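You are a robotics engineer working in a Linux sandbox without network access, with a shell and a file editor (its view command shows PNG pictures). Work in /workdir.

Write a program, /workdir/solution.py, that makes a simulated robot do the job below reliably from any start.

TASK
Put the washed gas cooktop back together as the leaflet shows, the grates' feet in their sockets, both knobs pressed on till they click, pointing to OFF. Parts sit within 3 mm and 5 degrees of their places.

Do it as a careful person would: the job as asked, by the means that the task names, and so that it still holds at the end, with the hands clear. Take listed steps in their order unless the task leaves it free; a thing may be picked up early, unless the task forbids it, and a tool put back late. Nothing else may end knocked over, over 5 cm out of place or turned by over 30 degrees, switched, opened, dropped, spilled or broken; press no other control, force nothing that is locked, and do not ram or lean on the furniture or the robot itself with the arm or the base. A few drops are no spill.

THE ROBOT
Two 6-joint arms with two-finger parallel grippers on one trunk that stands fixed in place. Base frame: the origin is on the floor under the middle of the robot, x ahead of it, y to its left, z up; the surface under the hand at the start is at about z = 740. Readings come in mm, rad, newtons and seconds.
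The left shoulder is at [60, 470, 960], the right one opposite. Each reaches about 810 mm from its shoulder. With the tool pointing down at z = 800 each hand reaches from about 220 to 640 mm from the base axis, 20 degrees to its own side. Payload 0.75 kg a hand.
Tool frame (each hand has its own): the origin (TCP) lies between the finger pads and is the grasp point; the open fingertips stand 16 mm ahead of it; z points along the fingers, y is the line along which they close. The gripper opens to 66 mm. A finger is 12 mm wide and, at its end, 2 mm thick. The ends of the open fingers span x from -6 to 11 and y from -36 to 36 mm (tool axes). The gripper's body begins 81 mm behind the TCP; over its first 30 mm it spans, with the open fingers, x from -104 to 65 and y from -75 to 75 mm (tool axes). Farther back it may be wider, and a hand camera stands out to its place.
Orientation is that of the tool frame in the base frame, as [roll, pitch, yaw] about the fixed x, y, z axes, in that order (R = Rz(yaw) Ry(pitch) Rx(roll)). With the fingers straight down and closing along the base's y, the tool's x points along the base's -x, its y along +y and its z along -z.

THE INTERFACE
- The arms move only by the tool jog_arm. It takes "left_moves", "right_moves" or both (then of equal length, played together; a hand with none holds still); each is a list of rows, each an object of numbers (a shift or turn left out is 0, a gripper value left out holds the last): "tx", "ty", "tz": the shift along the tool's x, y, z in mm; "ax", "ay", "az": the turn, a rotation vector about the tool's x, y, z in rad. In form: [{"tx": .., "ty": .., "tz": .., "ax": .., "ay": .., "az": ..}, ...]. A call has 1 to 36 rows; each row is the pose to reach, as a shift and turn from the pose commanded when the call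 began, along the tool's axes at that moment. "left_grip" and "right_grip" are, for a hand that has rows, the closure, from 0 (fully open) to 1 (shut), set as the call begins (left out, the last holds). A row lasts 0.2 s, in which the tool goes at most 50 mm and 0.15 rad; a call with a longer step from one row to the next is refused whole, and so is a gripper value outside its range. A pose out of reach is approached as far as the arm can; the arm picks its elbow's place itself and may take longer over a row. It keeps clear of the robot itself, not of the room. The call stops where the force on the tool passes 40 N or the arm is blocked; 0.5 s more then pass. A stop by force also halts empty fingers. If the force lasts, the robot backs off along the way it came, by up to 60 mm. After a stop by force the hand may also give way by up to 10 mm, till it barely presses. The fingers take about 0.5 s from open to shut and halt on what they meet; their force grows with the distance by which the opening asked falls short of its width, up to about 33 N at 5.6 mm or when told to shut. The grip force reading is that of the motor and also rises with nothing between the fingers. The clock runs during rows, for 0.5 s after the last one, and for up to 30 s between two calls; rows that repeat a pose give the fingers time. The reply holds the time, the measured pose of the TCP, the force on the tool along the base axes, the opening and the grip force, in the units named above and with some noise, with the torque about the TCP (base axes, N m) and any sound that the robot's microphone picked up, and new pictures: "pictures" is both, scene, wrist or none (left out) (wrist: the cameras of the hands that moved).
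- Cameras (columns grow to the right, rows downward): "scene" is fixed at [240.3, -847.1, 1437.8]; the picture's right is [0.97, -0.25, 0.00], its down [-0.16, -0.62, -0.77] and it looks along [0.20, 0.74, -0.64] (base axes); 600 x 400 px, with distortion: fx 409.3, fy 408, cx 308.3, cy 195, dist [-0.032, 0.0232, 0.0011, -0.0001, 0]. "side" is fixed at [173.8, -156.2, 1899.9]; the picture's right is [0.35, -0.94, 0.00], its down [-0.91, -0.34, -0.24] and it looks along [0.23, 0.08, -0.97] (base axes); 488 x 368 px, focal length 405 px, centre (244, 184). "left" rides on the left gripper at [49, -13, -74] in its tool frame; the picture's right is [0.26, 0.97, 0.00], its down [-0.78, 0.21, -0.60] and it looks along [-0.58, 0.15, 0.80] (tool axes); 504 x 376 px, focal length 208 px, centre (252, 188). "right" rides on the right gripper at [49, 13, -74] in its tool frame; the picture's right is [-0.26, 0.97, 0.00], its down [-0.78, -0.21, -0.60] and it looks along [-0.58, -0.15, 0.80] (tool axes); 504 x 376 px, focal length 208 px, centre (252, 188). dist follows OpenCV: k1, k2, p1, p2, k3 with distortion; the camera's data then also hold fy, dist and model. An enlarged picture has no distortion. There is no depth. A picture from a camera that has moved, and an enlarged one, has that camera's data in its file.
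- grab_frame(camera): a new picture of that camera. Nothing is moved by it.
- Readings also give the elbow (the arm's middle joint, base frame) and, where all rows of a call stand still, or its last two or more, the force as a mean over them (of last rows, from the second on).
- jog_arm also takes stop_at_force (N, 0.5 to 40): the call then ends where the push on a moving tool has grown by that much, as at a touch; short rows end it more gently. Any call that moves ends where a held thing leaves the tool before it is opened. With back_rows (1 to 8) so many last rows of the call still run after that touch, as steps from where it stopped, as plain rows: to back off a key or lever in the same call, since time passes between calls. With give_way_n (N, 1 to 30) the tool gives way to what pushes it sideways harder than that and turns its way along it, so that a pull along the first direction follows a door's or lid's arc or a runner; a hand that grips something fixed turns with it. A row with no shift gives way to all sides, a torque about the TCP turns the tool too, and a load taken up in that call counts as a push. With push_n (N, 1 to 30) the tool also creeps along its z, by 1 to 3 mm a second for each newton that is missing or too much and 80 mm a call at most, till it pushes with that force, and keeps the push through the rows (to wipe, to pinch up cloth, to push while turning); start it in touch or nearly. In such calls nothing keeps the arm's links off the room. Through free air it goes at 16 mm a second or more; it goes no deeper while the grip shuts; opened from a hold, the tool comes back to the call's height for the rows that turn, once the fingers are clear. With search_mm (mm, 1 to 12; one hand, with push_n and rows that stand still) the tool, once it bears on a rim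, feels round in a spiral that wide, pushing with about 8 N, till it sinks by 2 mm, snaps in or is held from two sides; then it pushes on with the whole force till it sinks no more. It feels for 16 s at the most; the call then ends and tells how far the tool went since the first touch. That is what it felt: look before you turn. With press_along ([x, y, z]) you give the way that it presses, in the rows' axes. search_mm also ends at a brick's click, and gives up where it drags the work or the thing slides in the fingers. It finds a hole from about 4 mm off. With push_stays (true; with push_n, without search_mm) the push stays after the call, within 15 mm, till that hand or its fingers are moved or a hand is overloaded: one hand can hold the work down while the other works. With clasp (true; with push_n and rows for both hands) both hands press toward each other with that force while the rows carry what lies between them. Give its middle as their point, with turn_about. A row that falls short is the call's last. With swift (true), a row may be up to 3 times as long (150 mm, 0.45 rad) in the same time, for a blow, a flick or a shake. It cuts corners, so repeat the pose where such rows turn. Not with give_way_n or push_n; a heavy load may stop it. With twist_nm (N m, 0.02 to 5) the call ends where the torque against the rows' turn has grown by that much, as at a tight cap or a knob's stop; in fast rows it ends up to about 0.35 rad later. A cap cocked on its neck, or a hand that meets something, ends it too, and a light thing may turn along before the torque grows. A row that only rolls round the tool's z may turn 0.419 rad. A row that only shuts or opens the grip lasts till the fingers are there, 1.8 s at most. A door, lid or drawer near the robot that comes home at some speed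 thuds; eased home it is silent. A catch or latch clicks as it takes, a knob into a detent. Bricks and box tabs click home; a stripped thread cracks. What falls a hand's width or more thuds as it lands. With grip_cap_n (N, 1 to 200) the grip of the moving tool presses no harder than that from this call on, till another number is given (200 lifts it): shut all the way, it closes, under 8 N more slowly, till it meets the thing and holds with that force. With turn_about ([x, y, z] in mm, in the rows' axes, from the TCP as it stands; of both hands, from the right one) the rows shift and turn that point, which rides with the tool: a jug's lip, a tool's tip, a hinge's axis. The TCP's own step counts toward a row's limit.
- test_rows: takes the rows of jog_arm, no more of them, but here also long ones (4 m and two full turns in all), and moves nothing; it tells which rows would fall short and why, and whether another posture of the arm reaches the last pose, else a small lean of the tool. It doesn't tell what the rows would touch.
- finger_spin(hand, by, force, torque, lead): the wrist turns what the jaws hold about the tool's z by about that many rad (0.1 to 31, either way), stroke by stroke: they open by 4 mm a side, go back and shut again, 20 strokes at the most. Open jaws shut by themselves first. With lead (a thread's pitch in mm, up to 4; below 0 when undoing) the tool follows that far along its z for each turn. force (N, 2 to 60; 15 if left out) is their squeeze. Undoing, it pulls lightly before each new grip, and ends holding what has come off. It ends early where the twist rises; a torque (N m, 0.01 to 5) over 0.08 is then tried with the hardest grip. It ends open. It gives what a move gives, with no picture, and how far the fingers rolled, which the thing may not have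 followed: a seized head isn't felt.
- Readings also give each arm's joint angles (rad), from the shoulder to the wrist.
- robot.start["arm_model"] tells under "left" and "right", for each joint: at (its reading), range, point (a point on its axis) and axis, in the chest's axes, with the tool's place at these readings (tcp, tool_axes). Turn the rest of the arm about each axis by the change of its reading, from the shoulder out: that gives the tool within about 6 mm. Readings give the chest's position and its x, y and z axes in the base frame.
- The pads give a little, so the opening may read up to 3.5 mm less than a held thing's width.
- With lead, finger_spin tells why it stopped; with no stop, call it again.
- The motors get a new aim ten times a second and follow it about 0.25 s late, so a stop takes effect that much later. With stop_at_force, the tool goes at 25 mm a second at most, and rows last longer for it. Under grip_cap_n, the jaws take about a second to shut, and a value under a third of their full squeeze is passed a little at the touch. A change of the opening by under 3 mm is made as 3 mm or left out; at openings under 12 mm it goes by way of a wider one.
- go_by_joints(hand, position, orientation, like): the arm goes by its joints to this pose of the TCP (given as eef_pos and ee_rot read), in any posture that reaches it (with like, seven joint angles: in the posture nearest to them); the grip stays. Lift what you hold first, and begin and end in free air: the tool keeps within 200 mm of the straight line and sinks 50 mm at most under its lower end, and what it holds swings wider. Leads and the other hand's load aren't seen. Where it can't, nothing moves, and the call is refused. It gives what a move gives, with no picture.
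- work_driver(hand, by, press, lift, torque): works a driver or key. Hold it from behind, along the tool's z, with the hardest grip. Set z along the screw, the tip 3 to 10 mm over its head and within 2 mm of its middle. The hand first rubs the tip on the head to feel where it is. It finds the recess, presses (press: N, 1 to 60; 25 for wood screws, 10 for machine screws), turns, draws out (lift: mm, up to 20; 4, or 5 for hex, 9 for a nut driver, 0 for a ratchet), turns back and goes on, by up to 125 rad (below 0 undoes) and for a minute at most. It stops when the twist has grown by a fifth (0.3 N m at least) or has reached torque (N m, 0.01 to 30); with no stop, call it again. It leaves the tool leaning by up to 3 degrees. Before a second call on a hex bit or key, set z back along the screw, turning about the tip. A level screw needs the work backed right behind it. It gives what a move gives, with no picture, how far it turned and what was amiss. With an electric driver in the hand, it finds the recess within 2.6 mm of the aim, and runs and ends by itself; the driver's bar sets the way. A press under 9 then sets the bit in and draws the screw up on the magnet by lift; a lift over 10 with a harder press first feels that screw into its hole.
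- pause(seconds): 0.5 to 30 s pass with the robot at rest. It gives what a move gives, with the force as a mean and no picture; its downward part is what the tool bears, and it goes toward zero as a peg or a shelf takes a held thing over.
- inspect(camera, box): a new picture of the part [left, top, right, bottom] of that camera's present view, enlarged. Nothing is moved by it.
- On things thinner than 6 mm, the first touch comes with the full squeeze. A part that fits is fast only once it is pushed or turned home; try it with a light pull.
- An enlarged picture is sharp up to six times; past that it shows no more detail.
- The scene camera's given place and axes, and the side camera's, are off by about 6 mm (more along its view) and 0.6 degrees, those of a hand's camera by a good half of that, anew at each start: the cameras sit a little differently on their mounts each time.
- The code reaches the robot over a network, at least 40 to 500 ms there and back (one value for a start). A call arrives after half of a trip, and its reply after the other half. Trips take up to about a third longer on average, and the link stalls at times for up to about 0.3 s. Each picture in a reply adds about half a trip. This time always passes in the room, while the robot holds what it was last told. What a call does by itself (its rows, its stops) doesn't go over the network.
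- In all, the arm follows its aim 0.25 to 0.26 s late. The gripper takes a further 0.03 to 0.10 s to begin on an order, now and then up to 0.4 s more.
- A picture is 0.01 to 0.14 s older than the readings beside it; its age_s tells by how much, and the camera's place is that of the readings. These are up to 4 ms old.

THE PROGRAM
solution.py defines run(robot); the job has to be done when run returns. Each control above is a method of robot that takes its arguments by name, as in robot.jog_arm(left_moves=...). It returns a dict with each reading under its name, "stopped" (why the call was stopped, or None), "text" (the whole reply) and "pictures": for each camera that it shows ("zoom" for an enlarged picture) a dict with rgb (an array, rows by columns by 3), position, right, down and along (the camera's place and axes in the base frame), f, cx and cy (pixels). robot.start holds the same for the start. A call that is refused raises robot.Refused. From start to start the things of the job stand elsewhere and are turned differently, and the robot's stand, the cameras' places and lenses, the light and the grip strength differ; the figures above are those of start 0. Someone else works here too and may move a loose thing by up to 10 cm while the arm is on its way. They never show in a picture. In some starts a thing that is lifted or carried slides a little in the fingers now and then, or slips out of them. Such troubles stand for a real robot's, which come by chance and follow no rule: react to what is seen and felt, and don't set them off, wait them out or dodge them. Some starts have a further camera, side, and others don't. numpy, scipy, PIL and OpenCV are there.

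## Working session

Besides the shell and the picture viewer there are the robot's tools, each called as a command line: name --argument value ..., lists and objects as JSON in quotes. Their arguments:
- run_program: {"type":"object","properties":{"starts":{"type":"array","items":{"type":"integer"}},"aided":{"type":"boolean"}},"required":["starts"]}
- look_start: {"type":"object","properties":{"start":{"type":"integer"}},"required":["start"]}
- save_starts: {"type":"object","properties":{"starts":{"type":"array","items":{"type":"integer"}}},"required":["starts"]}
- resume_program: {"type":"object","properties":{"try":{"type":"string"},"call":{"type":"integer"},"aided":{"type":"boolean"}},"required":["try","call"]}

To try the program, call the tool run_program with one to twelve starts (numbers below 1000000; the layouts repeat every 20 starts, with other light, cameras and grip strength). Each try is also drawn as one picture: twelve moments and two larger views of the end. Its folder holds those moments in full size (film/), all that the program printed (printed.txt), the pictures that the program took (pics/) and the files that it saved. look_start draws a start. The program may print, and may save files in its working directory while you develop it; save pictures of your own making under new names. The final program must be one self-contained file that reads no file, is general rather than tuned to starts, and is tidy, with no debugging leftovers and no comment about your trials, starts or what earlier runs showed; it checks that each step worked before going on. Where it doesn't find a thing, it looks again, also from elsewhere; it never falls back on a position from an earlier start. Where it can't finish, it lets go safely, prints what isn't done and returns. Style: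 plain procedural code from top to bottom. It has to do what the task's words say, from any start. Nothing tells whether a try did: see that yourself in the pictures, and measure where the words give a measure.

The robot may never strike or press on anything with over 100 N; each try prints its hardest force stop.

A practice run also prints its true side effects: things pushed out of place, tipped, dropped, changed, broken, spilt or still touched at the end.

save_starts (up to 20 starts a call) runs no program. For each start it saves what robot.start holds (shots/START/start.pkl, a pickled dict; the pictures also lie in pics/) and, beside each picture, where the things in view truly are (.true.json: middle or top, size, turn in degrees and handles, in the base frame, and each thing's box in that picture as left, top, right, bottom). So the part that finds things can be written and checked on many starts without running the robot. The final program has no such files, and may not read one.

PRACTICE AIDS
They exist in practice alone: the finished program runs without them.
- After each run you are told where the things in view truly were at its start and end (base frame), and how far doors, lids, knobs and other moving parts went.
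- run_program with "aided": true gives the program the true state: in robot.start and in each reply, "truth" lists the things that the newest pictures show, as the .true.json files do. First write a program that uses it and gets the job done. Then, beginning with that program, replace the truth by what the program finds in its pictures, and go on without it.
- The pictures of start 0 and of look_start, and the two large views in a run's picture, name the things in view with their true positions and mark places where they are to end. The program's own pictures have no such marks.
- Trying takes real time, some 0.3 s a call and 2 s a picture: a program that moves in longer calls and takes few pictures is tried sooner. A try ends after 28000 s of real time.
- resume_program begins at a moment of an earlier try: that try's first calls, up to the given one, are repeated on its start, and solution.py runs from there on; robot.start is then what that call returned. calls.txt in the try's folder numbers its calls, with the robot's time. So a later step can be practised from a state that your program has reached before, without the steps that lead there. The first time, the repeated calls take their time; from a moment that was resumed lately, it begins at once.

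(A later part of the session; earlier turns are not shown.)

```bash
cd /workdir && cat dev/c3*.py
```

```text
# ---------------------------------------------------------------- shapes
# A shape is a list of convex pieces. A piece's tone names the colour mixes in one of
# which it is darker than what lies round it; pieces with no tone only hide things.

TABLE, DECK = 740.0, 802.0
BURNERS = {"left": (-100, 30), "right": (100, 30)}
VALVES = {"left": (-100, -97), "right": (100, -97)}
FOOT = 77.0
SAT = 10
SHINY = [(0.4, 0.4, 0.4), (-0.4, -0.4, -0.4)]
TONES = {"black": [(1, 0, 0)], "grey": [(0.33, 0.33, 0.33)], "white": [(0, 0, -1)], "brass": [(0, -0.6, 1)],
         "red": [(-0.6, 1, 0)], "steel": [(1, 0, -1), *SHINY], "hole": [(-1, 0, 1), *SHINY],
         "any": [(0.7, 0, 0), (-0.7, 0, 0), (0, 0, 0.7), (0, 0, -0.7)]}


def piece(points, tone=None, solid=True, keep=None, spacing=4):
    return dict(points=np.array(points, float), tone=tone, solid=solid, keep=keep, spacing=spacing)


def lathe(profile, at=(0, 0), count=60):
    angles = np.arange(count) * 2 * np.pi / count
    return np.vstack([np.c_[at[0] + r * np.cos(angles), at[1] + r * np.sin(angles), np.full(count, z)]
                      for r, z in profile])


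def block(low, high, rounding=0):
    ways = lathe([(np.cos(a), np.sin(a)) for a in np.radians(np.arange(-82.5, 90, 15))], count=24)
    ways = moved(turn(z=np.radians(7.5)), ways)
    corners = np.where(ways > 0, np.array(high) - rounding, np.array(low) + rounding)
    return np.unique(corners + rounding * ways, axis=0)


def cooktop_shape():
    shape = [piece(block((-200, -125, -60), (200, 125, 0), 5), "white", False, lambda p: p[:, 2] > -8, 12)]
    for side, (u, v) in BURNERS.items():
        for a, b in ((-1, -1), (-1, 1), (1, -1), (1, 1)):
            shape.append(piece(lathe([(9.35, 0), (9.35, 6.4), (9.05, 6.7)], (u + a * FOOT, v + b * FOOT), 36), "grey"))
        shape.append(piece(lathe([(19, 0), (19, 20), (17, 22)], (u, v)), "grey"))
        shape.append(piece(lathe([(9, 0), (9, 2)], VALVES[side], 36), "grey"))
        shape.append(piece(lathe([(3, 0), (3, 20), (1.5, 22)], VALVES[side], 12)))
    return shape


def finger_shape(opening):
    blade = [(8.91, -0.43, 14.92), (-0.87, -0.43, 14.73), (8.91, 1.32, 14.92), (-0.87, 1.32, 14.73),
             (20.8, 2.4, -45), (20.8, 28.1, -45), (-26.1, 6.6, -55), (-26.1, 10, -55)]
    root = np.vstack([lathe([(13, -1), (13, 34)], count=16)[:, [0, 2, 1]] + [21, 0, -58],
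                      block((-28, 0, -75), (28, 34, -60))])
    shape = []
    for side in (-1, 1):
        shape.append(piece((np.array(blade) + [0, opening / 2, 0]) * [1, side, 1], "black",
                           keep=lambda p: p[:, 2] > np.where(p[:, 0] > 3, -25, -45)))
        shape.append(piece((root + [0, opening / 2, 0]) * [1, side, 1]))
    return shape


COOKTOP = cooktop_shape()


# ---------------------------------------------------------------- seeing


def photo(arm):
    """A picture from the arm's camera, with its true pose and the fingers blanked out."""
    told = arm["robot"].grab_frame(camera=arm["name"])["pictures"][arm["name"]]
    axes = Rotation.from_matrix(np.c_[told["right"], told["down"], told["along"]]).as_matrix()
    note_pose(arm, frame(axes, told["position"]) @ inv(arm["told_mount"]), arm["q"])
    picture = dict(rgb=told["rgb"], white=arm["white"], smooth=cv2.GaussianBlur(np.float32(told["rgb"] / arm["white"]), (0, 0), 0.8), f=told["f"],
                   centre=np.array([told["cx"], told["cy"]]), q=arm["q"], pose=tool_pose(arm) @ arm["mount"],
                   hidden=np.zeros(told["rgb"].shape[:2], np.uint8))
    return hiding(picture, [(finger_shape(arm["opening"]), tool_pose(arm))])


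def pixels(picture, seen):
    return seen[..., :2] / np.maximum(seen[..., 2:], 3) * picture["f"] + picture["centre"]


def hiding(picture, things, margin=4):
    """The picture with these (shape, pose) pairs blanked out."""
    hidden = np.zeros_like(picture["hidden"])
    for shape, pose in things:
        for part in shape:
            seen = moved(inv(picture["pose"]) @ pose, part["points"])
            if seen[:, 2].max() > 3:
                cv2.fillConvexPoly(hidden, cv2.convexHull(pixels(picture, seen).astype(np.int32)), 1)
    return dict(picture, hidden=picture["hidden"] | cv2.dilate(hidden, np.ones((2 * margin + 1,) * 2, np.uint8)))


def colours_at(picture, spots):
    at = [spots[..., 1] - 0.5, spots[..., 0] - 0.5]
    return np.stack([map_coordinates(picture["smooth"][..., k], at, order=1, mode="nearest") for k in range(3)], -1)


def colours_of(picture, points):
    """The colours at those of these points that the picture shows."""
    spots = pixels(picture, moved(inv(picture["pose"]), points))
    spots = spots[(spots > 0).all(1) & (spots < picture["hidden"].shape[::-1]).all(1)]
    return colours_at(picture, spots[picture["hidden"][spots[:, 1].astype(int), spots[:, 0].astype(int)] == 0])


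def outline(picture, shape, pose):
    """Points on the shape's visible outlines: their pieces, places in the shape, pixels and normals."""
    view, found, covers = inv(picture["pose"]) @ pose, [np.zeros((0, 8))], []
    for index, part in enumerate(shape):
        seen = moved(view, part["points"])
        if seen[:, 2].min() < 8:
            continue
        flat = pixels(picture, seen)
        first = cv2.convexHull(flat.astype(np.float32), returnPoints=False).ravel()
        second = np.roll(first, -1)
        edges = flat[second] - flat[first]
        lengths = norm(edges, axis=1) + 1e-9
        normals, ends = np.c_[edges[:, 1], -edges[:, 0]] / lengths[:, None], np.cumsum(lengths)
        if part["solid"]:
            covers.append((index, normals, (flat[first] * normals).sum(1)))
        if part["tone"]:
            along = np.arange(0.5, ends[-1], np.clip(ends[-1] / 12, 2, part["spacing"]))
            edge = np.searchsorted(ends, along)
            share = ((along - ends[edge]) / lengths[edge] + 1)[:, None]
            near, far = seen[first[edge], 2:], seen[second[edge], 2:]
            true_share = share * near / (share * near + (1 - share) * far)
            places = part["points"][first[edge]] * (1 - true_share) + part["points"][second[edge]] * true_share
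            rows = np.c_[np.full(len(edge), index), places, flat[first[edge]] + share * edges[edge], normals[edge]]
            found.append(rows[part["keep"](places)] if part["keep"] else rows)
    rows = np.vstack(found)
    rows = rows[((rows[:, 4:6] > 4) & (rows[:, 4:6] < np.array(picture["hidden"].shape[::-1]) - 4)).all(1)]
    rows = rows[picture["hidden"][rows[:, 5].astype(int), rows[:, 4].astype(int)] == 0]
    solid = np.array([part["solid"] for part in shape])
    for index, normals, levels in covers:
        outside = (rows[:, 4:6] @ normals.T - levels).max(1) > 1.2
        rows = rows[outside | (rows[:, 0] == index) | ~solid[rows[:, 0].astype(int)]]
    return rows[:, 0].astype(int), rows[:, 1:4], rows[:, 4:6], rows[:, 6:]


def find_edges(picture, tones, spots, normals, reach):
    """How far out along each normal the picture's edge lies, and how strong it is."""
    out = np.arange(-reach - 1, reach + 1.01, 0.5)
    across = np.array([-1, 0, 1])[:, None, None, None] * (normals[:, None, ::-1] * [-1, 1])
    colours = colours_at(picture, spots[:, None] + out[:, None] * normals[:, None] + across).mean(0)
    change, out, each = colours[:, 2:] - colours[:, :-2], out[1:-1], np.arange(len(spots))
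    slope = np.zeros(change.shape[:2])
    for tone in set(tones):
        slope[tones == tone] = (change[tones == tone] @ np.transpose(TONES[tone])).max(2)
    peaks = np.where((slope[:, 1:-1] >= slope[:, :-2]) & (slope[:, 1:-1] >= slope[:, 2:]), slope[:, 1:-1], 0)
    best = np.argmax(peaks / (abs(peaks) + SAT) * (1 - 0.5 * (out[1:-1] / reach) ** 2), 1) + 1
    before, peak, after = slope[each, best - 1], slope[each, best], slope[each, best + 1]
    fine = np.clip(0.5 * (before - after) / np.minimum(before - 2 * peak + after, -1e-6), -1, 1)
    return out[best] + 0.5 * fine, peaks[each, best - 1]


def fit(pictures, shape, start, slack, reaches=(10, 6, 4, 3)):
    """Moves a shape from its start pose until its outlines lie on the pictures' edges.

    slack tells how far it may well be off, as a step. Returns the pose and the share
    of the outlines that have an edge under them.
    """
    pose, prior = start, np.diag(1 / np.square(slack))
    for reach in reaches:
        matches, count = [], 0
        for picture in pictures:
            parts, places, spots, normals = outline(picture, shape, pose)
            if len(parts):
                offs, strengths = find_edges(picture, np.array([shape[k]["tone"] for k in parts]), spots, normals, reach)
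                good, count = strengths > 3, count + len(parts)
                matches.append((picture, places[good], (spots + offs[:, None] * normals)[good], normals[good]))
        if count < 12:
            return start, 0.0
        for sharpness in (2, 3, 4, 6):
            slopes, errors = [], []
            for picture, places, edges, normals in matches:
                seen = moved(inv(picture["pose"]) @ pose, places)
                errors.append(((edges - pixels(picture, seen)) * normals).sum(1))
                pull = np.c_[normals, -(normals * seen[:, :2]).sum(1) / seen[:, 2]] * picture["f"] / seen[:, 2:]
                pull = pull @ picture["pose"][:3, :3].T
                slopes.append(np.c_[pull, np.cross(places @ pose[:3, :3].T, pull)])
            slopes, errors = np.vstack(slopes), np.concatenate(errors)
            weights = 1 / (1 + (errors / max(0.7, reach / sharpness)) ** 2) ** 2
            pose = nudged(pose, np.linalg.solve(slopes.T @ (slopes * weights[:, None]) + prior,
                                                slopes.T @ (weights * errors) - prior @ gap(pose, start)))
    return pose, (abs(errors) < 1).sum() / count


def directions(image, blur):
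    """The image's slopes, cut down to about unit length at clear edges."""
    image = cv2.GaussianBlur(image, (0, 0), blur)
    slopes = np.array([cv2.Sobel(image, cv2.CV_32F, 1, 0), cv2.Sobel(image, cv2.CV_32F, 0, 1)]) / 8
    return slopes / (norm(slopes, axis=0) + 8 / blur)


def slid(picture, shape, pose, reach=25):
    """The pose swung about the camera to where the outlines best meet the picture's edges."""
    parts, _, spots, normals = outline(picture, shape, pose)
    if not len(parts):
        return pose
    margins = (0, 0), (0, 0), (reach, reach), (reach, reach)
    fields = {tone: np.pad([directions(picture["smooth"] @ np.float32(mix), 1.2) for mix in TONES[tone]], margins)
              for tone in {shape[k]["tone"] for k in parts}}
    votes = 0
    for k, (u, v), normal in zip(parts, spots.astype(int), normals):
        window = fields[shape[k]["tone"]][:, :, v:v + 2 * reach + 1, u:u + 2 * reach + 1]
        votes = votes + np.maximum(0, np.tensordot(normal, window, (0, 1)).max(0)) ** 2
    move = np.array(np.unravel_index(votes.argmax(), votes.shape))[::-1] - reach
    old, new = (np.r_[(spots.mean(0) + m - picture["centre"]) / picture["f"], 1] for m in (0, move))
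    return picture["pose"] @ turn(*np.cross(old / norm(old), new / norm(new))) @ inv(picture["pose"]) @ pose


def best_of(fits):
    return max(fits, key=lambda found: found[1])


def refit(picture, shape, expected, slack, reach=25):
    """The best fit of a shape that may be some way off its expected pose, also nearer or farther."""
    middle = slid(picture, shape, expected, reach)
    ray = middle[:3, 3] - picture["pose"][:3, 3]
    fits = [fit([picture], shape, start, slack) for start in (expected, middle)]
    for share in (-0.03, 0, 0.03):
        start = slid(picture, shape, shift(*share * ray) @ middle, 5)
        fits.append(fit([picture], shape, start, slack, (3, 3, 2.5)))
    return best_of(fits)


def candidates(picture, shape, base, level, headings, count):
    """Likely poses of a shape that stands at height base, from a plan view cut at level above it."""
    cell, reach = 2.0, 480
    corner = picture["pose"][:2, 3] + 150 * picture["pose"][:2, 2] - reach
    ticks = (np.arange(2 * reach / cell) + 0.5) * cell
    ground = np.dstack([*np.meshgrid(corner[0] + ticks, corner[1] + ticks), np.full((len(ticks),) * 2, base + level)])
    seen = moved(inv(picture["pose"]), ground)
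    at = np.float32(pixels(picture, seen) - 0.5)
    shown = (cv2.remap(1 - picture["hidden"], at, None, cv2.INTER_NEAREST) > 0) & (seen[..., 2] > 20)
    shown = cv2.erode(np.uint8(shown), np.ones((3, 3), np.uint8))
    tones = {part["tone"] for part in shape} - {None}
    plan = cv2.remap(picture["smooth"], at, None, cv2.INTER_LINEAR)
    fields = {tone: np.float32(directions(plan @ np.float32(TONES[tone][0]), 1.5) * shown) for tone in tones}
    half = int(max(norm(part["points"][:, :2], axis=1).max() for part in shape) / cell) + 6
    above = dict(pose=shift(z=-1e5), f=1e5 / cell, centre=np.array([half + 0.5] * 2),
                 hidden=np.zeros((2 * half + 1,) * 2, np.uint8))
    votes = np.zeros((len(headings), *shown.shape), np.float32)
    for vote, heading in zip(votes, headings):
        parts, _, spots, normals = outline(above, shape, turn(z=heading))
        for tone in tones:
            mine = np.array([shape[k]["tone"] == tone for k in parts])
            for axis in (0, 1):
                stamp = np.zeros(above["hidden"].shape, np.float32)
                np.add.at(stamp, tuple(spots[mine, ::-1].astype(int).T), normals[mine, axis] / len(parts))
                vote += cv2.filter2D(fields[tone][axis], -1, stamp, borderType=cv2.BORDER_CONSTANT)
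    best, poses = votes.max(0), []
    while len(poses) < count and best.max() > 0.15:
        v, u = np.unravel_index(best.argmax(), best.shape)
        poses.append(shift(*ground[v, u, :2], base) @ turn(z=headings[votes[:, v, u].argmax()]))
        cv2.circle(best, (int(u), int(v)), 12, 0, -1)
    return poses


# ---------------------------------------------------------------- calibration

LOOSE = (12, 12, 12, 0.05, 0.05, 0.05)
CALIBRATION_VIEWS = ((400, 130, 1030, -35, 0), (440, 120, 930, 0, 5), (440, 140, 930, -80, 5),
                     (520, 110, 900, -35, 25), (470, 40, 930, -45, 15), (400, 160, 920, -20, 20))


def view_pose(arm, view):
    """A view given for the left arm, in mm and degrees, as a pose of this arm."""
    x, y, z, heading, lean = view
    return tool_at((x, y * arm["side"], z), np.radians(heading) * arm["side"], np.radians(lean))


def park(arm):
    travel(arm, view_pose(arm, (280, 500, 1080, 0, 10)))


def travel(arm, goal, floor=930):
    """Takes the hand to a pose with the tool above floor on the way, drawn in where it swings far."""
    for pace in (28, 14, 7):
        ends = [raised(arm, pose, max(0, floor - pose[2, 3])) for pose in (tool_pose(arm), goal)]
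        if norm(ends[0][:2, 3] - ends[1][:2, 3]) > 120:
            ends[1:1] = [drawn_in(arm, pose) for pose in ends]
        stopped = glide(arm, *ends, goal, pace=pace)["stopped"]
        if stopped and "blocked" not in stopped:
            break
        if not stopped and norm(miss(arm, goal, (0, 0, 0))[:3]) < 60:
            return arm["anchored"] or anchor(arm)
        arm["aim"] = arm["q"] - SAG
        anchor(arm)
    raise Trouble("the %s arm was stopped on its way" % arm["name"])


def sight_fingers(arm, pictures):
    """Finds how the camera truly sits on the hand, from the dark fingers before the brightest of these views."""
    brightest = np.max([picture["smooth"] for picture in pictures], axis=0)
    picture = dict(pictures[0], pose=arm["told_mount"], hidden=np.zeros_like(pictures[0]["hidden"]),
                   smooth=np.maximum(brightest, 0.35 * np.percentile(brightest, 90)))
    fingers, slack = finger_shape(arm["opening"]), (6, 6, 6, 0.01, 0.01, 0.01)
    starts = [slid(picture, fingers, shift(*share * arm["told_mount"][:3, 3])) for share in np.linspace(-0.12, 0.12, 7)]
    pose, score = best_of(fit([picture], fingers, start, slack, (5, 4, 3, 3)) for start in starts)
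    arm["mount"], arm["mount_slack"] = (inv(pose) @ arm["told_mount"], 0.4) if score > 0.8 else (arm["told_mount"], 4)


def sight_cooktop(picture, expected=None):
    """The cooktop's pose as this picture shows it, or None."""
    tries = [] if expected is None else [slid(picture, COOKTOP, expected)]
    for search in (False, True):
        if search:
            tries = candidates(picture, COOKTOP, DECK, 3, np.radians(np.arange(-120, -59, 3)), 4)
        fits = [fit([picture], COOKTOP, pose, LOOSE, (12, 8, 5, 3, 3)) for pose in tries]
        pose, score = max(fits, key=lambda f: f[1], default=(None, 0))
        if score > 0.65:
            return pose
    return None


def calibrate(world):
    """Finds the cooktop, the joints' zero errors and the cameras' mounts, all from views of the cooktop."""
    arms, sights = world["arms"], []
    for index, arm in enumerate(arms):
        pose, pictures, whites = None, [], []
        for view in CALIBRATION_VIEWS:
            travel(arm, view_pose(arm, view))
            picture = photo(arm)
            pictures.append(picture)
            found = sight_cooktop(picture, pose)
            keep("cal", picture, hand=index, found=found, mount=arm["mount"], aim=arm["aim"])
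            if found is not None:
                pose = found
                sights.append((index, picture["q"], inv(picture["pose"]) @ pose))
                whites.append(colours_of(picture, moved(pose, lathe([(130, 0), (60, 0)]) * [1, 0.5, 1])))
        park(arm)
        if len(whites) < 3:
            raise Trouble("the %s camera does not find the cooktop" % arm["name"])
        sight_fingers(arm, pictures)
        white = np.median(np.vstack(whites), axis=0)
        arm["white"] = white / white.mean()

    def errors(x):
        cooktop, out = shift(x[24], x[25], DECK) @ turn(z=x[26]), []
        for index, q, seen in sights:
            arm, own = arms[index], x[12 * index:12 * index + 12]
            camera = forward(arm, q + own[:6])[0] @ nudged(arm["mount"], own[6:])
            out.append(gap(cooktop @ inv(seen), camera) / np.repeat([0.4, 0.0013], 3))
        slacks = [np.r_[[0.04] * 6, [arm["mount_slack"]] * 3, [0.005] * 3] for arm in arms]
        return np.r_[np.ravel(out), x[:24] / np.ravel(slacks)]

    x = least_squares(errors, np.r_[np.zeros(24), pose[:2, 3], heading_of(pose)], x_scale="jac").x
    x = least_squares(errors, x, x_scale="jac", loss="soft_l1", f_scale=2).x
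    for arm, own in zip(arms, x[:24].reshape(2, 12)):
        arm["offset"], arm["mount"] = own[:6], nudged(arm["mount"], own[6:])
    world["cooktop"] = shift(x[24], x[25], DECK) @ turn(z=x[26])
    trace("calibrated", len(sights), np.degrees(x[:6]), np.degrees(x[12:18]), x[24:26], np.degrees(x[26]), np.sqrt(np.mean(errors(x) ** 2)))
```

```bash
cd /workdir && cat dev/c4*.py
```

```text
# ---------------------------------------------------------------- parts
# A part's frame has its origin under its middle; a knob's arrow points along x.
# A grip is the place along y, the tool's heading and the width between the pads.
# Heights: level, of the outline seen from above; tip, of the fingertips; touch, of
# the pads' middle; seat, of the origin over the deck; entry, of the way into the seat.


def grate_shape():
    shape = []
    for quarter in range(4):
        around = turn(z=quarter * np.pi / 2)
        shape += [piece(moved(around, points), "black") for points in (
            block((-FOOT, FOOT - 3.8, 27), (FOOT, FOOT + 3.8, 35.8), 0.8), block((-3.2, 24.3, 46.7), (3.2, 80.6, 56), 0.8),
            block((-3, 71.4, 34), (3, 80.8, 48)), lathe([(2.4, 0), (3.9, 2), (3.9, 36)], (FOOT, FOOT), 16))]
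    return shape


def bowl_shape():
    return [piece(lathe([(63, 20)], count=120), "steel", False), piece(lathe([(60.5, 20)], count=120), "steel", False),
            piece(lathe([(20, 2.5)]), "hole", False, spacing=2), piece(lathe([(46, 0), (63, 10), (63, 20)]), None, False)]


def knob_shape():
    return [piece(lathe([(18, 0), (18, 6), (16, 8)]), "red", spacing=3),
            piece(block((-17, -7.1, 12), (17, 7.1, 25.2), 1.5), "red", spacing=3),
            piece([(2.1, 4.4, 25.2), (2.1, -4.4, 25.2), (16.8, 0, 25.2)], "white", False, spacing=3)]


def head_kind(radius, stem):
    return dict(shape=[piece(lathe([(radius, 12), (radius, 26)]), "brass"), piece(lathe([(stem, 0), (stem, 12)]), "brass")],
                colours=["brass"], patch=(radius - 4, 26), level=20, radius=radius, height=26, period=0,
                grips=[(0, 0, 2 * radius)], tip=9, touch=19, seat=10, entry=12)


def cap_kind(radius):
    return dict(shape=[piece(lathe([(radius, 6), (radius, 11), (radius / 2, 13.2)]), "black"),
                       piece(lathe([(radius - 9, 0), (radius - 7.5, 1.5), (radius - 7.5, 6)]), "black")],
                colours=["black"], patch=(radius - 8, 12), level=9, radius=radius, height=14, period=0,
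                grips=[(0, 0, 2 * radius)], tip=4.5, touch=8.5, seat=30, entry=6)


KINDS = {
    "drip bowl": dict(shape=bowl_shape(), colours=["steel", "black"], patch=(40, 1), level=18, radius=63, height=20, period=0,
                      grips=[(61.7, 0, 2.5), (-61.7, 0, 2.5)], tip=12, touch=16, seat=0, entry=22),
    "large burner head": head_kind(29, 13), "small burner head": head_kind(22, 9),
    "large burner cap": cap_kind(29), "small burner cap": cap_kind(22),
    "pan grate": dict(shape=grate_shape(), colours=["black", "wood", "steel"], patch=(52, 56), level=30, radius=82, height=56,
                      period=np.pi / 2, grips=[(52.5, 0, 57), (-52.5, 0, 57)], tip=48.5, touch=52, seat=0, entry=7),
    "burner knob": dict(shape=knob_shape(), colours=["red"], patch=(11, 16), level=14, radius=18, height=25,
                        period=2 * np.pi, grips=[(0, 0, 14), (0, np.pi, 14), (0, np.pi / 2, 34), (0, -np.pi / 2, 34)],
                        tip=12.5, touch=20, seat=2.5, entry=20),
}


# ---------------------------------------------------------------- planning

RELAY_COST = 8
LEANS = np.radians(np.arange(2, 56, 4))
GRATE_REACH = 525


def grip_pose(kind, grip, lean):
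    """The tool's pose in the part's frame: its lowest corner at the kind's tip height, its pads centred."""
    side, heading, _ = grip
    tool = tool_at((0, 0, 0), 0, lean)
    near, far, near_root, far_root = moved(tool, [(8.9, 0, 14.9), (-0.9, 0, 14.7), (20.8, 0, -45), (-26.1, 0, -55)])
    level = near[2] + kind["touch"] - kind["tip"]
    edges = np.array([near, near_root]), np.array([near, far, far_root])
    middle = np.mean([np.interp(level, edge[:, 2], edge[:, 0]) for edge in edges])
    return shift(y=side) @ turn(z=heading) @ shift(-middle, 0, kind["tip"] - near[2]) @ tool


def hand_points(opening):
    points = [(x, y, -81) for x in np.linspace(-104, 65, 10) for y in np.linspace(-75, 75, 9)]
    for z in np.linspace(15, -60, 7):
        back = (15 - z) / 60
        for x in (9 + 12 * back, -1 - 22 * back):
            points += [(x, side * (opening / 2 + y), z) for side in (-1, 1) for y in (0, 2 + 26 * back)]
    return np.array(points)


def obstacles(world, part, pose):
    """The pose, half sides or radius, and height of all that stands round a part at this pose."""
    things = [(world["cooktop"], (200, 125), 0)]
    for other in world["parts"]:
        kind = KINDS[other["name"]]
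        if other is not part and other["pose"] is not None:
            things.append((other["pose"], (81, 81) if other["name"] == "pan grate" else kind["radius"], kind["height"]))
        if other["name"] == "burner knob":
            things.append((world["cooktop"] @ other["place"], 9, 21))
    return things[:1] + [thing for thing in things[1:] if norm(thing[0][:2, 3] - pose[:2, 3]) > 15]


def clearance(things, points):
    """How near the points come to these things, from above or from the side."""
    least = np.inf
    for pose, size, height in things:
        local = moved(inv(pose), points)
        aside = (abs(local[:, :2]) - size).max(1) if np.ndim(size) else norm(local[:, :2], axis=1) - size
        least = min(least, np.maximum(aside, local[:, 2] - height).min())
    return least


def footprint(part):
    radius = KINDS[part["name"]]["radius"]
    points = lathe([(radius, 16)], count=32)
    if part["name"] == "pan grate":
        points[:, :2] *= radius / abs(points[:, :2]).max(1, keepdims=True)
    return points


def can_lift(arm, part, pose, tool):
    """Whether the part's weight acts near enough to the shoulder for it to be lifted off the table."""
    points = moved(pose, [moved(tool, (0, 0, -arm["links"][WRIST])), tool[:3, 3], (0, 0, 0)]) - arm["shoulder"]
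    return norm(points[:, :2], axis=1) @ (0.62, 0.2, 0.18) < part["reach"] or pose[2, 3] > TABLE + 20


def cheapest(options):
    return min(options, key=lambda option: option[0])


def nearest_arm(world, point):
    return min(world["arms"], key=lambda arm: norm(arm["shoulder"] - point))


def best_turn(world, arm, part, pose, tool, opening, way, lifting=False):
    """Of the poses that the part's symmetry makes equal to this one, the easiest to work at, with its cost.

    way is the shift by which the hand comes there or leaves.
    """
    points, things, best = hand_points(opening), obstacles(world, part, pose), (np.inf, None)
    for angle in np.arange(0, 2 * np.pi - 0.01, KINDS[part["name"]]["period"] or np.pi / 12):
        turned = pose @ turn(z=angle)
        cost = strain(arm, turned @ tool)
        if cost < best[0] and (not lifting or can_lift(arm, part, turned, tool)):
            hand = moved(turned @ tool, points)
            cost = (max(cost, strain(arm, way @ turned @ tool)) + (max(0, 12 - clearance(things, hand)) / 3.5) ** 3
                    + max(0, TABLE + 3 - hand[:, 2].min()) ** 3)
            best = cheapest([best, (cost, turned)])
    return best


def plan_move(world, part, source, target, arms, how, limit=150):
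    """The easiest way to take a part from source to target in one grip; it has no arm if there is none.

    how is "seat", "set down" or "pull"; a part that is pulled stays on the table.
    """
    kind, best, pulled = KINDS[part["name"]], dict(cost=limit, arm=None), how == "pull"
    way = target @ inv(source) if pulled else shift(z=25)
    for lean, arm, grip in product(LEANS, arms, kind["grips"]):
        tool, opening = grip_pose(kind, grip, lean), min(OPEN, grip[2] + 17)
        cost = ((lean - 0.15) / 0.3) ** 2 + 4 * abs(np.sin(grip[1]))
        if cost < best["cost"]:
            taking, start = best_turn(world, arm, part, source, tool, opening, way, not pulled)
            cost += taking
        if cost < best["cost"]:
            putting, end = ((0, way @ start) if pulled else
                            best_turn(world, arm, part, target, tool, opening, shift(z=kind["entry"] + 15)))
            if cost + putting < best["cost"]:
                best = dict(cost=cost + putting, arm=arm, grip=grip, lean=lean, tool=tool, opening=opening,
                            start=start, end=end, how=how)
    return best


def free_spots(world, part, arms, count):
    """Poses, handy for these arms, in which the part can stand: on the deck's front strip or on the table."""
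    kind, cooktop, found = KINDS[part["name"]], world["cooktop"], []
    spots = [cooktop @ shift(u, -95) for u in (-160, -35, 0, 35, 160) if kind["radius"] < 30]
    spots += [cooktop @ shift(u, v, TABLE - DECK) for u in range(-700, 701, 20) for v in range(-300, 121, 20)]
    spots.sort(key=lambda spot: max(max(450, norm(arm["shoulder"] - spot[:3, 3])) for arm in arms)
               + 0.2 * norm(spot[:3, 3] - part["pose"][:3, 3]))
    things = obstacles(world, part, shift())
    for spot in spots:
        for angle in np.arange(6) * kind["period"] / 6 if kind["period"] else [0]:
            points = moved(spot @ turn(z=angle), footprint(part))
            if clearance(things, points) < 15 or any(0 < norm(pose[:2, 3] - spot[:2, 3]) < 30 for pose in found):
                continue
            if all(cv2.pointPolygonTest(world["table"], tuple(point[:2]), False) > 0 for point in points):
                found.append(spot @ turn(z=angle))
        if len(found) >= count:
            break
    return found


def plan_pull(world, part, target):
    """The best way to pull a part that is too far out to be lifted over the table, towards the nearer shoulder."""
    source, plans = part["pose"], []
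    arm, things = nearest_arm(world, source[:3, 3]), obstacles(world, part, source)
    inward = (arm["shoulder"] - source[:3, 3]) * [1, 1, 0]
    for swing, length in product((0, 0.4, -0.4, 0.8, -0.8), (30, 55, 80)):
        way = moved(turn(z=swing), inward * length / norm(inward))
        swept = np.vstack([moved(shift(*share * way) @ source, footprint(part)) for share in (0.4, 0.7, 1)])
        plan = plan_move(world, part, source, shift(*way) @ source, [arm], "pull")
        onward = plan_move(world, part, shift(*way) @ source, target, [arm], "seat", 50 - length * np.cos(swing) / 8)
        plan["cost"] += onward["cost"] + RELAY_COST + length / 50 + 2 * max(0, 8 - clearance(things, swept))
        plans.append(plan)
    return min(plans, key=lambda plan: plan["cost"])


def plan_route(world, part):
    """The next move of a part: to its seat, or to a spot where it gets another grip or the other hand."""
    arms, source, target = world["arms"], part["pose"], world["cooktop"] @ part["place"]
    best = plan_move(world, part, source, target, arms, "seat")
    if best["cost"] > RELAY_COST and part["name"] == "pan grate" and source[2, 3] < TABLE + 20:
        best = min(best, plan_pull(world, part, target), key=lambda plan: plan["cost"])
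    if best["cost"] > RELAY_COST:
        nearest = [nearest_arm(world, pose[:3, 3]) for pose in (source, target)]
        for spot in free_spots(world, part, arms if nearest[0] is not nearest[1] or not best["arm"] else nearest, 14):
            second = plan_move(world, part, spot, target, arms, "seat", best["cost"] - RELAY_COST)
            first = plan_move(world, part, source, spot, arms, "set down", best["cost"] - RELAY_COST - second["cost"])
            if first["arm"] and second["arm"]:
                best = dict(first, cost=first["cost"] + second["cost"] + RELAY_COST)
    if not best["arm"]:
        part["last"], part["pose"] = source[:3, 3], None
        raise Trouble("no hand can take the %s to its place" % part["name"])
    return best
```

```bash
cd /workdir && cat dev/c5*.py dev/dbg.py
```

```text
# ---------------------------------------------------------------- finding

FIXED = (0.001,) * 6
STANDING = (25, 25, 3, 0.01, 0.01, 0.3)
SURVEY_VIEWS = ((240, 110, 1060, 0, 5), (260, 430, 1060, 0, 5), (500, 330, 1060, 0, 10), (430, 560, 1060, 10, 10))
OTHER_VIEWS = ((260, 640, 1040, 15, 5), (330, 250, 980, -60, 5), (200, 250, 1000, -45, 0), (540, 480, 1000, 0, 20),
               (420, 80, 1020, -40, 15))


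def colour_of(picture, kind, pose):
    colours = colours_of(picture, moved(pose, lathe([kind["patch"]], count=8)))
    if not len(colours):
        return None
    red, green, blue = np.median(colours, axis=0)
    if red > 1.9 * blue + 12 and green < 0.56 * red:
        return "red"
    return "brass" if red > 2.6 * blue + 5 else "black" if red < 62 else "steel" if red < 1.3 * blue + 5 else "wood"


def sightings(world, picture, part):
    """The poses in which the picture shows parts of this kind, standing on the table or on the deck."""
    kind, found = KINDS[part["name"]], []
    shape, grate, knob = kind["shape"], part["name"] == "pan grate", part["name"] == "burner knob"
    for base in (TABLE, DECK):
        for rough in candidates(picture, shape[:1] if knob else shape, base, kind["level"],
                                np.radians(np.arange(0, 90, 4)) if grate else [0], 3):
            if (abs(moved(inv(world["cooktop"]), rough[:3, 3])[:2]) < (200, 125)).all() != (base == DECK):
                continue
            starts = [rough @ turn(z=angle) for angle in np.radians(np.arange(0, 360, 20))] if knob else [rough]
            starts = sorted((slid(picture, shape, start, 6) for start in starts),
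                            key=lambda start: -fit([picture], shape, start, STANDING, (4,))[1])
            pose, score = best_of(fit([picture], shape, start, STANDING) for start in starts[:4])
            if score > 0.45:
                pose, score = best_of([(pose, score), refit(picture, shape, pose, STANDING, 6)])
            whole = dict(picture, hidden=np.zeros((2000, 2000), np.uint8), centre=np.array([1000, 1000]))
            shown = len(outline(picture, shape, pose)[0]) / max(1, len(outline(whole, shape, pose)[0]))
            if score > 0.6:
                trace("    seen", part["name"], base, score, shown, pose[:3, 3], np.degrees(heading_of(pose)))
            if (score > 0.8 and shown > (0.4 if kind["radius"] > 50 else 0.7) and abs(pose[2, 3] - base) < 10
                    and colour_of(picture, kind, pose) in kind["colours"]):
                found.append(pose)
    return found


def notice(world, picture):
    """Notes where the picture shows any of the parts that are missing."""
    picture = hiding(picture, [(KINDS[p["name"]]["shape"], p["pose"]) for p in world["parts"] if p["done"]], 2)
    for name in KINDS:
        twins = [part for part in world["parts"] if part["name"] == name]
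        if any(part["pose"] is None for part in twins):
            for pose in sightings(world, picture, twins[0]):
                side = "left" if moved(inv(world["cooktop"]), pose[:3, 3])[0] < 0 else "right"
                missing = [part for part in twins if part["pose"] is None]
                if missing and all(norm(p["pose"][:2, 3] - pose[:2, 3]) > 35 for p in twins if p["pose"] is not None):
                    min(missing, key=lambda part: part["side"] != side)["pose"] = pose


def view_of(arm, point, swing):
    """A pose from which the camera sees the surroundings of a point well."""
    way = point[:2] - arm["shoulder"][:2]
    heading, lean = np.arctan2(way[1], way[0]) + swing, np.clip((norm(way) - 560) / 500, 0.05, 0.4)
    at = point[:2] - (60 + 250 * lean) * np.array([np.cos(heading), np.sin(heading)])
    return raised(arm, tool_at((*at, TABLE), heading, lean), 230, 520)


def search(world, parts):
    """Looks about until these parts are found, first where they last were."""
    tours = []
    for point in (part["last"] for part in parts if "last" in part):
        arm = nearest_arm(world, point)
        tours.append((arm, [view_of(arm, point, swing) for swing in (0, 0.9, -0.9)]))
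    tours += [(arm, [view_pose(arm, view) for view in views])
              for views in (SURVEY_VIEWS, OTHER_VIEWS) for arm in world["arms"]]
    for arm, poses in tours:
        for pose in poses:
            if all(part["pose"] is not None for part in parts):
                return
            work_with(world, arm)
            travel(arm, pose)
            picture = photo(arm)
            keep("survey", picture, hand=arm["name"], cooktop=world["cooktop"], parts=[dict(p) for p in world["parts"]])
            notice(world, picture)


def work_with(world, arm):
    """Gets the other arm out of the way."""
    if world["busy"] is not arm and world["busy"]:
        park(world["busy"])
    world["busy"] = arm


def survey(world):
    """Finds the parts, and the stretch of the table that they stand on."""
    search(world, world["parts"])
    corners = [moved(world["cooktop"], block((-200, -125, 0), (200, 125, 0)))]
    corners += [moved(part["pose"], lathe([(KINDS[part["name"]]["radius"], 0)]))
                for part in world["parts"] if part["pose"] is not None]
    world["table"] = cv2.convexHull(np.float32(np.vstack(corners)[:, :2]))


# ---------------------------------------------------------------- handling


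def same_turn(kind, pose, like):
    """The pose turned, within the part's symmetry, to be as like the other as it can."""
    off = heading_of(inv(pose) @ like)
    return pose @ turn(z=off - wrap(off, kind["period"]) if kind["period"] else off)


def look_for(world, picture, part, expected, slack, reach):
    """Fits a part that stands near its expected pose. Returns its pose and the score."""
    kind = KINDS[part["name"]]
    if part["name"] == "drip bowl":
        posts = [piece(lathe([(20, 0), (20, 22)], spot)) for spot in BURNERS.values()]
        picture = hiding(picture, [(posts, world["cooktop"])])
    seen, score = refit(picture, kind["shape"], expected, slack, reach)
    keep("look", picture, name=part["name"], found=seen)
    return same_turn(kind, seen, expected), score


def fit_held(arm, pictures, margin):
    """How the part lies in the hand by these pictures: as before, unless another pose is better by the margin."""
    kind, old = KINDS[arm["held"]["name"]], arm["in_hand"]
    shape, pictures = kind["shape"], [dict(picture, pose=arm["mount"]) for picture in pictures]
    slack = (3, 1, 3, 0.04, 0.15, 0.04)
    before = max(fit(pictures, form, old, FIXED, (3,))[1]
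                 for form in (shape, [dict(part, tone=part["tone"] and "any") for part in shape]))
    pose, score = best_of(fit(pictures, shape, old, slack, reaches) for reaches in ((8, 5, 3, 3), (4, 3, 3)))
    if max(before, score) < 0.65:
        starts = [slid(pictures[-1], shape, shift(4, 0, 8) @ turn(y=angle) @ shift(-4, 0, -8) @ old)
                  for angle in (0, -0.2, 0.2, -0.45, 0.45)]
        pose, score = best_of([(pose, score + 0.15), *(fit(pictures, shape, start, slack) for start in starts)])
        score = fit(pictures, shape, pose, FIXED, (3,))[1]
    new = same_turn(kind, pose, old) if score > max(0.5, before + margin) else old
    g = gap(new, old)
    trace("    held", before, score, *((g[:3], np.degrees(g[3:])) if abs(g).max() > 1e-6 else ()), arm["opening"])
    keep("held", dict(pictures[-1], pose=tool_pose(arm) @ arm["mount"]), name=arm["held"]["name"], found=tool_pose(arm) @ new, tool=tool_pose(arm), old=tool_pose(arm) @ old)
    return new


def measure_held(arm):
    """Finds whether the part has slid in the fingers; a long slide has to show against two backgrounds."""
    pictures = [photo(arm)]
    pose = fit_held(arm, pictures, 0.2)
    if norm(gap(pose, arm["in_hand"]) / [3, 3, 3, 0.1, 0.1, 0.1]) > 1:
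        rise(arm, 22)
        pictures.append(photo(arm))
        pose = fit_held(arm, pictures, 0.2)
    arm["in_hand"] = pose
    return pictures[-1]


def take(world, part, plan):
    """Grips the part, looking at it again and again on the way down."""
    arm, kind, pose, tool = plan["arm"], KINDS[part["name"]], plan["start"], plan["tool"]
    work_with(world, arm)
    set_grip(arm, plan["opening"])
    travel(arm, raised(arm, pose @ tool, 80))
    for stage, least, farthest in (("far", 0.45, 20), ("near", 0.55, 12), ("level", 0.4, 7)):
        seen, score = look_for(world, photo(arm), part, pose, STANDING, 25)
        trace("    look", score, gap(seen, pose)[:3], np.degrees(gap(seen, pose)[3:]))
        if score < least or norm(gap(seen, pose)[:2]) > farthest:
            part["last"], part["pose"] = pose[:3, 3], None
            raise Trouble("the %s is not where it was" % part["name"])
        pose = part["pose"] = seen if score > 0.55 else pose
        if stage == "far":
            glide(arm, shift(z=kind["height"] - kind["tip"] + 18) @ pose @ tool)
        elif stage == "near":
            settle(arm, shift(z=kind["height"] - kind["tip"] + 6) @ pose @ tool, within=1.5, height=5)
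            descend(arm, shift(z=2) @ pose @ tool)
    error = settle(arm, pose @ tool, within=1, height=1.2, tries=5)
    if norm(error[:3]) > 5:
        raise Trouble("the fingers do not get round the %s" % part["name"])
    set_grip(arm, 0, 6)
    trace("  grip", error[:3], arm["opening"])
    width = plan["grip"][2]
    if not max(0.8, width - 4) < arm["opening"] < width + 4:
        raise Trouble("the fingers have not got the %s properly" % part["name"])
    in_hand = inv(tool_pose(arm)) @ pose
    arm.update(held=part, in_hand=shift(y=-(in_hand @ tool)[1, 3]) @ in_hand, empty=max(0.6, 0.6 * width - 1))
    arm["in_hand"] = fit_held(arm, [photo(arm)], 0.03)


def pull(arm, way):
    """Pulls the held part over the table by this shift."""
    part = arm["held"]
    goal = way @ tool_pose(arm)
    glide(arm, goal, pace=8)
    descend(arm, goal)
    trace("  pull", way[:2, 3], gap(tool_pose(arm), goal)[:3])
    part["pose"] = shift(*gap(tool_pose(arm) @ arm["in_hand"], part["pose"])[:2]) @ part["pose"]
    let_go(arm)


def lift(arm):
    part, low = arm["held"], tool_pose(arm)
    if part["name"] == "pan grate" and part["pose"][2, 3] > TABLE + 20:
        rise(arm, 35)
    else:
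        glide(arm, shift(z=25) @ low, raised(arm, low, 60), pace=8)
    trace("  lift", tool_pose(arm)[2, 3] - low[2, 3], 1000 * (arm["q"] - arm["aim"]))
    if tool_pose(arm)[2, 3] < low[2, 3] + 20:
        part["reach"] -= 35
        descend(arm, low)
        let_go(arm)
        raise Trouble("the %s arm does not lift the %s" % (arm["name"], part["name"]))
    arm["in_hand"] = fit_held(arm, [photo(arm)], 0.03)


def rise(arm, height):
    """Lifts the held part a little; a grate by the elbow alone, as the shoulder may not manage it."""
    goal = shift(z=height) @ tool_pose(arm)
    if arm["held"]["name"] == "pan grate":
        settle(arm, goal, within=6, height=4, tries=5)
    else:
        glide(arm, shift(z=8) @ goal, pace=10)


def measure_cooktop(world, arm, picture):
    """Refines where the cooktop is for this arm, from its pictures since it came here and most from the last."""
    things = [(KINDS[part["name"]]["shape"], arm["cooktop"] @ inv(world["cooktop"]) @ part["pose"])
              for part in world["parts"] if part["pose"] is not None and part is not arm["held"]]
    if arm["held"]:
        things.append((KINDS[arm["held"]["name"]]["shape"], tool_pose(arm) @ arm["in_hand"]))
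    picture = hiding(picture, things, 5)
    arm["views"] = arm["views"][-3:] + [picture]
    pose, score = fit(arm["views"], COOKTOP, world["cooktop"], (2.5, 2.5, 2.5, 0.008, 0.008, 0.008), (12, 8, 5, 3, 3))
    near, close_score = fit([picture], COOKTOP, pose, (0.6, 0.6, 0.6, 0.002, 0.002, 0.002), (4, 3))
    at = inv(pose) @ tool_pose(arm)
    trace("    top", score, close_score, len(outline(picture, COOKTOP, pose)[0]), gap(near @ at, arm["cooktop"] @ at)[:3], gap(near @ at, pose @ at)[:3])
    keep("top", picture, found=near)
    if score > 0.45:
        arm["cooktop"] = near if close_score > 0.5 else pose
    return score


def goal_for(arm, place, height):
    """The tool's pose that holds the part this high over a place in the cooktop's frame."""
    return shift(z=height) @ arm["cooktop"] @ place @ inv(arm["in_hand"])


def look_at_work(world, arm, place):
    """Measures the held part and the cooktop. Returns how the part stands to its place."""
    measure_cooktop(world, arm, measure_held(arm))
    if strain(arm, goal_for(arm, place, 0), 0.1) == np.inf:
        raise Trouble("the %s has turned too far in the fingers" % arm["held"]["name"])
    off = to_step(inv(arm["cooktop"] @ place) @ tool_pose(arm) @ arm["in_hand"])
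    trace("  at", off[:3], np.degrees(off[3:]), arm["force"])
    return off


def lower(world, arm, place, entry):
    """Lowers the held part onto a place; the last entry mm of the way go into a seat. Returns what is left."""
    look_at_work(world, arm, place)
    descend(arm, goal_for(arm, place, entry + 6), arm["in_hand"][:3, 3])
    look_at_work(world, arm, place)
    settle(arm, goal_for(arm, place, entry + 2.5), arm["in_hand"][:3, 3], height=2)
    if descend(arm, goal_for(arm, place, max(0, entry - 6)), arm["in_hand"][:3, 3], 4):
        descend(arm, goal_for(arm, place, -0.5), arm["in_hand"][:3, 3], 5)
    return look_at_work(world, arm, place)


def press_on(arm):
    """Presses the held knob straight down, ever harder, until it clicks."""
    tool, jac = forward(arm, arm["q"] + arm["offset"])
    jac = jac[:3] + np.cross(jac[3:].T, tool[:3, :3] @ arm["in_hand"][:3, 3]).T
    for force in (*range(9, 40, 3), 39, 39, 44):
        aim = arm["aim"] - 0.7 * ([0, 0, force] - arm["force"]) @ jac / STIFFNESS
        reply = send(arm, steps_between(arm, arm["aim"], aim, 4) + [aim] * 3)
        trace("  press", force, arm["force"], gap(tool_pose(arm), tool)[:3], np.degrees(gap(tool_pose(arm), tool)[3:]))
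        clicked = "snap" in reply["text"] or "click" in reply["text"]
        if clicked or reply["stopped"]:
            break
    return clicked


def let_go(arm):
    """Opens the fingers a little and lifts them clear."""
    arm["held"] = None
    relax(arm)
    set_grip(arm, min(OPEN, arm["opening"] + 17))
    if tool_pose(arm)[2, 3] < DECK + 110:
        glide(arm, shift(z=30) @ tool_pose(arm), raised(arm, tool_pose(arm), 75), pace=10)


def put(world, part, plan):
    """Carries the held part to the plan's end and sets it down there, trying a little aside if it does not go in."""
    arm, kind, seat = plan["arm"], KINDS[part["name"]], plan["how"] == "seat"
    place, entry = inv(world["cooktop"]) @ plan["end"], kind["entry"] if seat else 0
    arm["cooktop"], arm["views"] = world["cooktop"], []
    if norm(gap(goal_for(arm, place, 0), tool_pose(arm))[[0, 1, 3, 4, 5]] / [20, 20, 0.2, 0.2, 0.2]) > 1:
        travel(arm, raised(arm, goal_for(arm, place, 0), 90), DECK + 112 + kind["touch"])
    look_at_work(world, arm, place)
    glide(arm, goal_for(arm, place, entry + 30))
    for index, aside in enumerate(((0, 0), (0, 0), (-1.5, 0), (0, 1.5), (0, -1.5), (1.5, 0))):
        off = lower(world, arm, place @ shift(*aside), entry)
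        if not seat or off[2] < max(4, entry / 3) + 0.45 * index and norm(off[:2]) < 4 and norm(off[3:5]) < 0.15:
            break
        relax(arm)
        rise(arm, entry + 14)
    else:
        raise Trouble("the %s does not go into its seat" % part["name"])
    part["fast"] = seat and (part["name"] != "burner knob" or press_on(arm))
    part["pose"] = plan["end"]
    let_go(arm)


def is_seated(world, arm, part):
    """Looks whether the part sits in its place, from more sides if there is doubt."""
    for swing in (None, 0, 0.7):
        if swing is not None:
            travel(arm, view_of(arm, part["pose"][:3, 3], swing))
            arm["views"] = []
        picture = photo(arm)
        measure_cooktop(world, arm, picture)
        place = arm["cooktop"] @ inv(world["cooktop"]) @ part["pose"]
        seen, score = look_for(world, picture, part, place, (3, 3, 2, 0.02, 0.02, 0.05), 6)
        off = to_step(inv(place) @ seen)
        trace("  placed", score, off[:3], np.degrees(off[3:]))
        if score > 0.55 and norm(off[:2]) < 3 and -6 < off[2] < 3 and norm(off[3:]) < 0.07:
            return True
    part["last"], part["pose"] = place[:3, 3], seen if score > 0.7 else None
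    return False


def recover(world, plan):
    """After a mishap: sets aside what is held, or notes that it is lost, and frees the hand."""
    arm = world["busy"]
    part = arm["held"]
    if part and arm["opening"] >= arm["empty"]:
        ends = [best_turn(world, arm, part, spot, inv(arm["in_hand"]), plan["opening"], shift(z=25))
                for spot in free_spots(world, part, [arm], 10)]
        try:
            return put(world, part, dict(plan, end=cheapest(ends + [(200, plan["start"])])[1], how="set down"))
        except Trouble:
            if arm["opening"] >= arm["empty"]:
                descend(arm, shift(z=-200) @ tool_pose(arm))
    if part:
        part["last"], part["pose"] = (tool_pose(arm) @ arm["in_hand"])[:3, 3], None
    let_go(arm)


def install(world, part):
    """Gets one part into its place, beginning anew after each mishap."""
    plan = None
    for _ in range(14):
        try:
            search(world, [part])
            if part["pose"] is None:
                print("The %s is not to be seen." % part["name"])
                return
            plan = plan_route(world, part)
            trace(part["name"], part["side"], plan["arm"]["name"], plan["cost"], np.degrees(plan["lean"]), plan["grip"], plan["how"], "t", LOG[-1]["t"])
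            take(world, part, plan)
            if plan["how"] == "pull":
                pull(plan["arm"], plan["end"] @ inv(plan["start"]))
                continue
            lift(plan["arm"])
            put(world, part, plan)
            if plan["how"] == "seat" and is_seated(world, plan["arm"], part) and part["fast"]:
                part["done"] = True
                return
        except (Trouble, world["robot"].Refused) as trouble:
            print("Trying again: %s." % trouble)
            trace("TROUBLE", trouble, LOG[-1]["t"])
            recover(world, plan)


def new_part(name, side):
    spots = VALVES if name == "burner knob" else BURNERS
    return dict(name=name, side=side, pose=None, done=False, reach=GRATE_REACH if name == "pan grate" else 800,
                place=shift(*spots[side], KINDS[name]["seat"]) @ turn(z=np.pi / 2))


def run(robot):
    world = dict(robot=robot, arms=[new_arm(robot, name) for name in ("left", "right")], busy=None)
    world["parts"] = [new_part(name % size if "%" in name else name, side)
                      for name in ("drip bowl", "%s burner head", "%s burner cap", "pan grate", "burner knob")
                      for size, side in (("large", "left"), ("small", "right"))]
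    try:
        for arm in world["arms"]:
            park(arm)
        calibrate(world)
        keep("truth", {}, truth=robot.start.get("truth"), cooktop=world["cooktop"])
        survey(world)
        for part in world["parts"]:
            install(world, part)
            if not part["done"]:
                break
        park(world["busy"])
    finally:
        dump(robot)
    print("not done:", [(p["name"], p["side"]) for p in world["parts"] if not p["done"]])


import pickle
np.set_printoptions(precision=1,suppress=True,linewidth=200)
PICS=[]
def trace(*a):
    print(*[round(float(x),2) if isinstance(x,(float,np.floating)) else x for x in a],file=open('trace.txt','a'))
def truth(src,name):
    return sorted([t for t in src['truth'] if t['name']==name],key=lambda t:-t['centre'][1])
def keep(tag,p,**k):
    PICS.append(dict({x:p[x] for x in('rgb','f','centre','pose','hidden','q','white') if x in p},tag=tag,t=LOG[-1]['t'] if LOG else 0,**k))
LOG=[]
def logged(arm,aim,reply):
    h=[l for l in reply['text'].split('\n') if l.startswith('heard')]
    LOG.append(dict(hand=arm['name'],t=reply['time'],aim=aim,q=arm['q'],force=arm['force'],torque=reply[arm['name']+'_torque'],opening=arm['opening'],stopped=reply['stopped'],heard=h,held=arm['held'] and arm['held']['name']))
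    if h or reply['stopped']: trace('   !',round(reply['time']),h,reply['stopped'])
def dump(robot):
    pickle.dump(LOG,open('log.pkl','wb'))
    pickle.dump(PICS,open('pics.pkl','wb'))
    T=robot.grab_frame(camera='scene').get('truth')
    if T:
        c=[t for t in T if t['name']=='gas cooktop'][0]; top=shift(*c['centre'][:2],DECK)@turn(z=np.radians(c['yaw']))@shift(y=-12); o=[]
        for t in T:
            if t['name'] in KINDS:
                p=moved(inv(top),t['centre']); n=t['name'].split()[-1]
                e=p-[np.sign(p[0])*100,-97 if n=='knob' else 30,dict(bowl=10,head=23,cap=37,grate=28,knob=15)[n]]
                a=np.degrees(wrap(np.radians(t['yaw']-c['yaw']),KINDS[t['name']]['period'] or 1e-9))
                o.append('%s%s(%.1f,%.1f,%.0f,%.0f)'%(n,'LR'[int(p[0]>0)],*e,a))
        trace('END',*o)
def zoom(arm,p,at,k):
    u,v=pixels(p,moved(inv(p['pose']),at));w,h=504/k,376/k
    u=np.clip(u-w/2,0,504-w);v=np.clip(v-h/2,0,376-h)
    z=arm['robot'].inspect(camera=arm['name'],box=[int(u),int(v),int(u+w),int(v+h)])['pictures']['zoom']
    return dict(rgb=z['rgb'],f=z['f'],centre=np.array([z['cx'],z['cy']]),pose=p['pose'],hidden=np.zeros(z['rgb'].shape[:2],np.uint8))
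```

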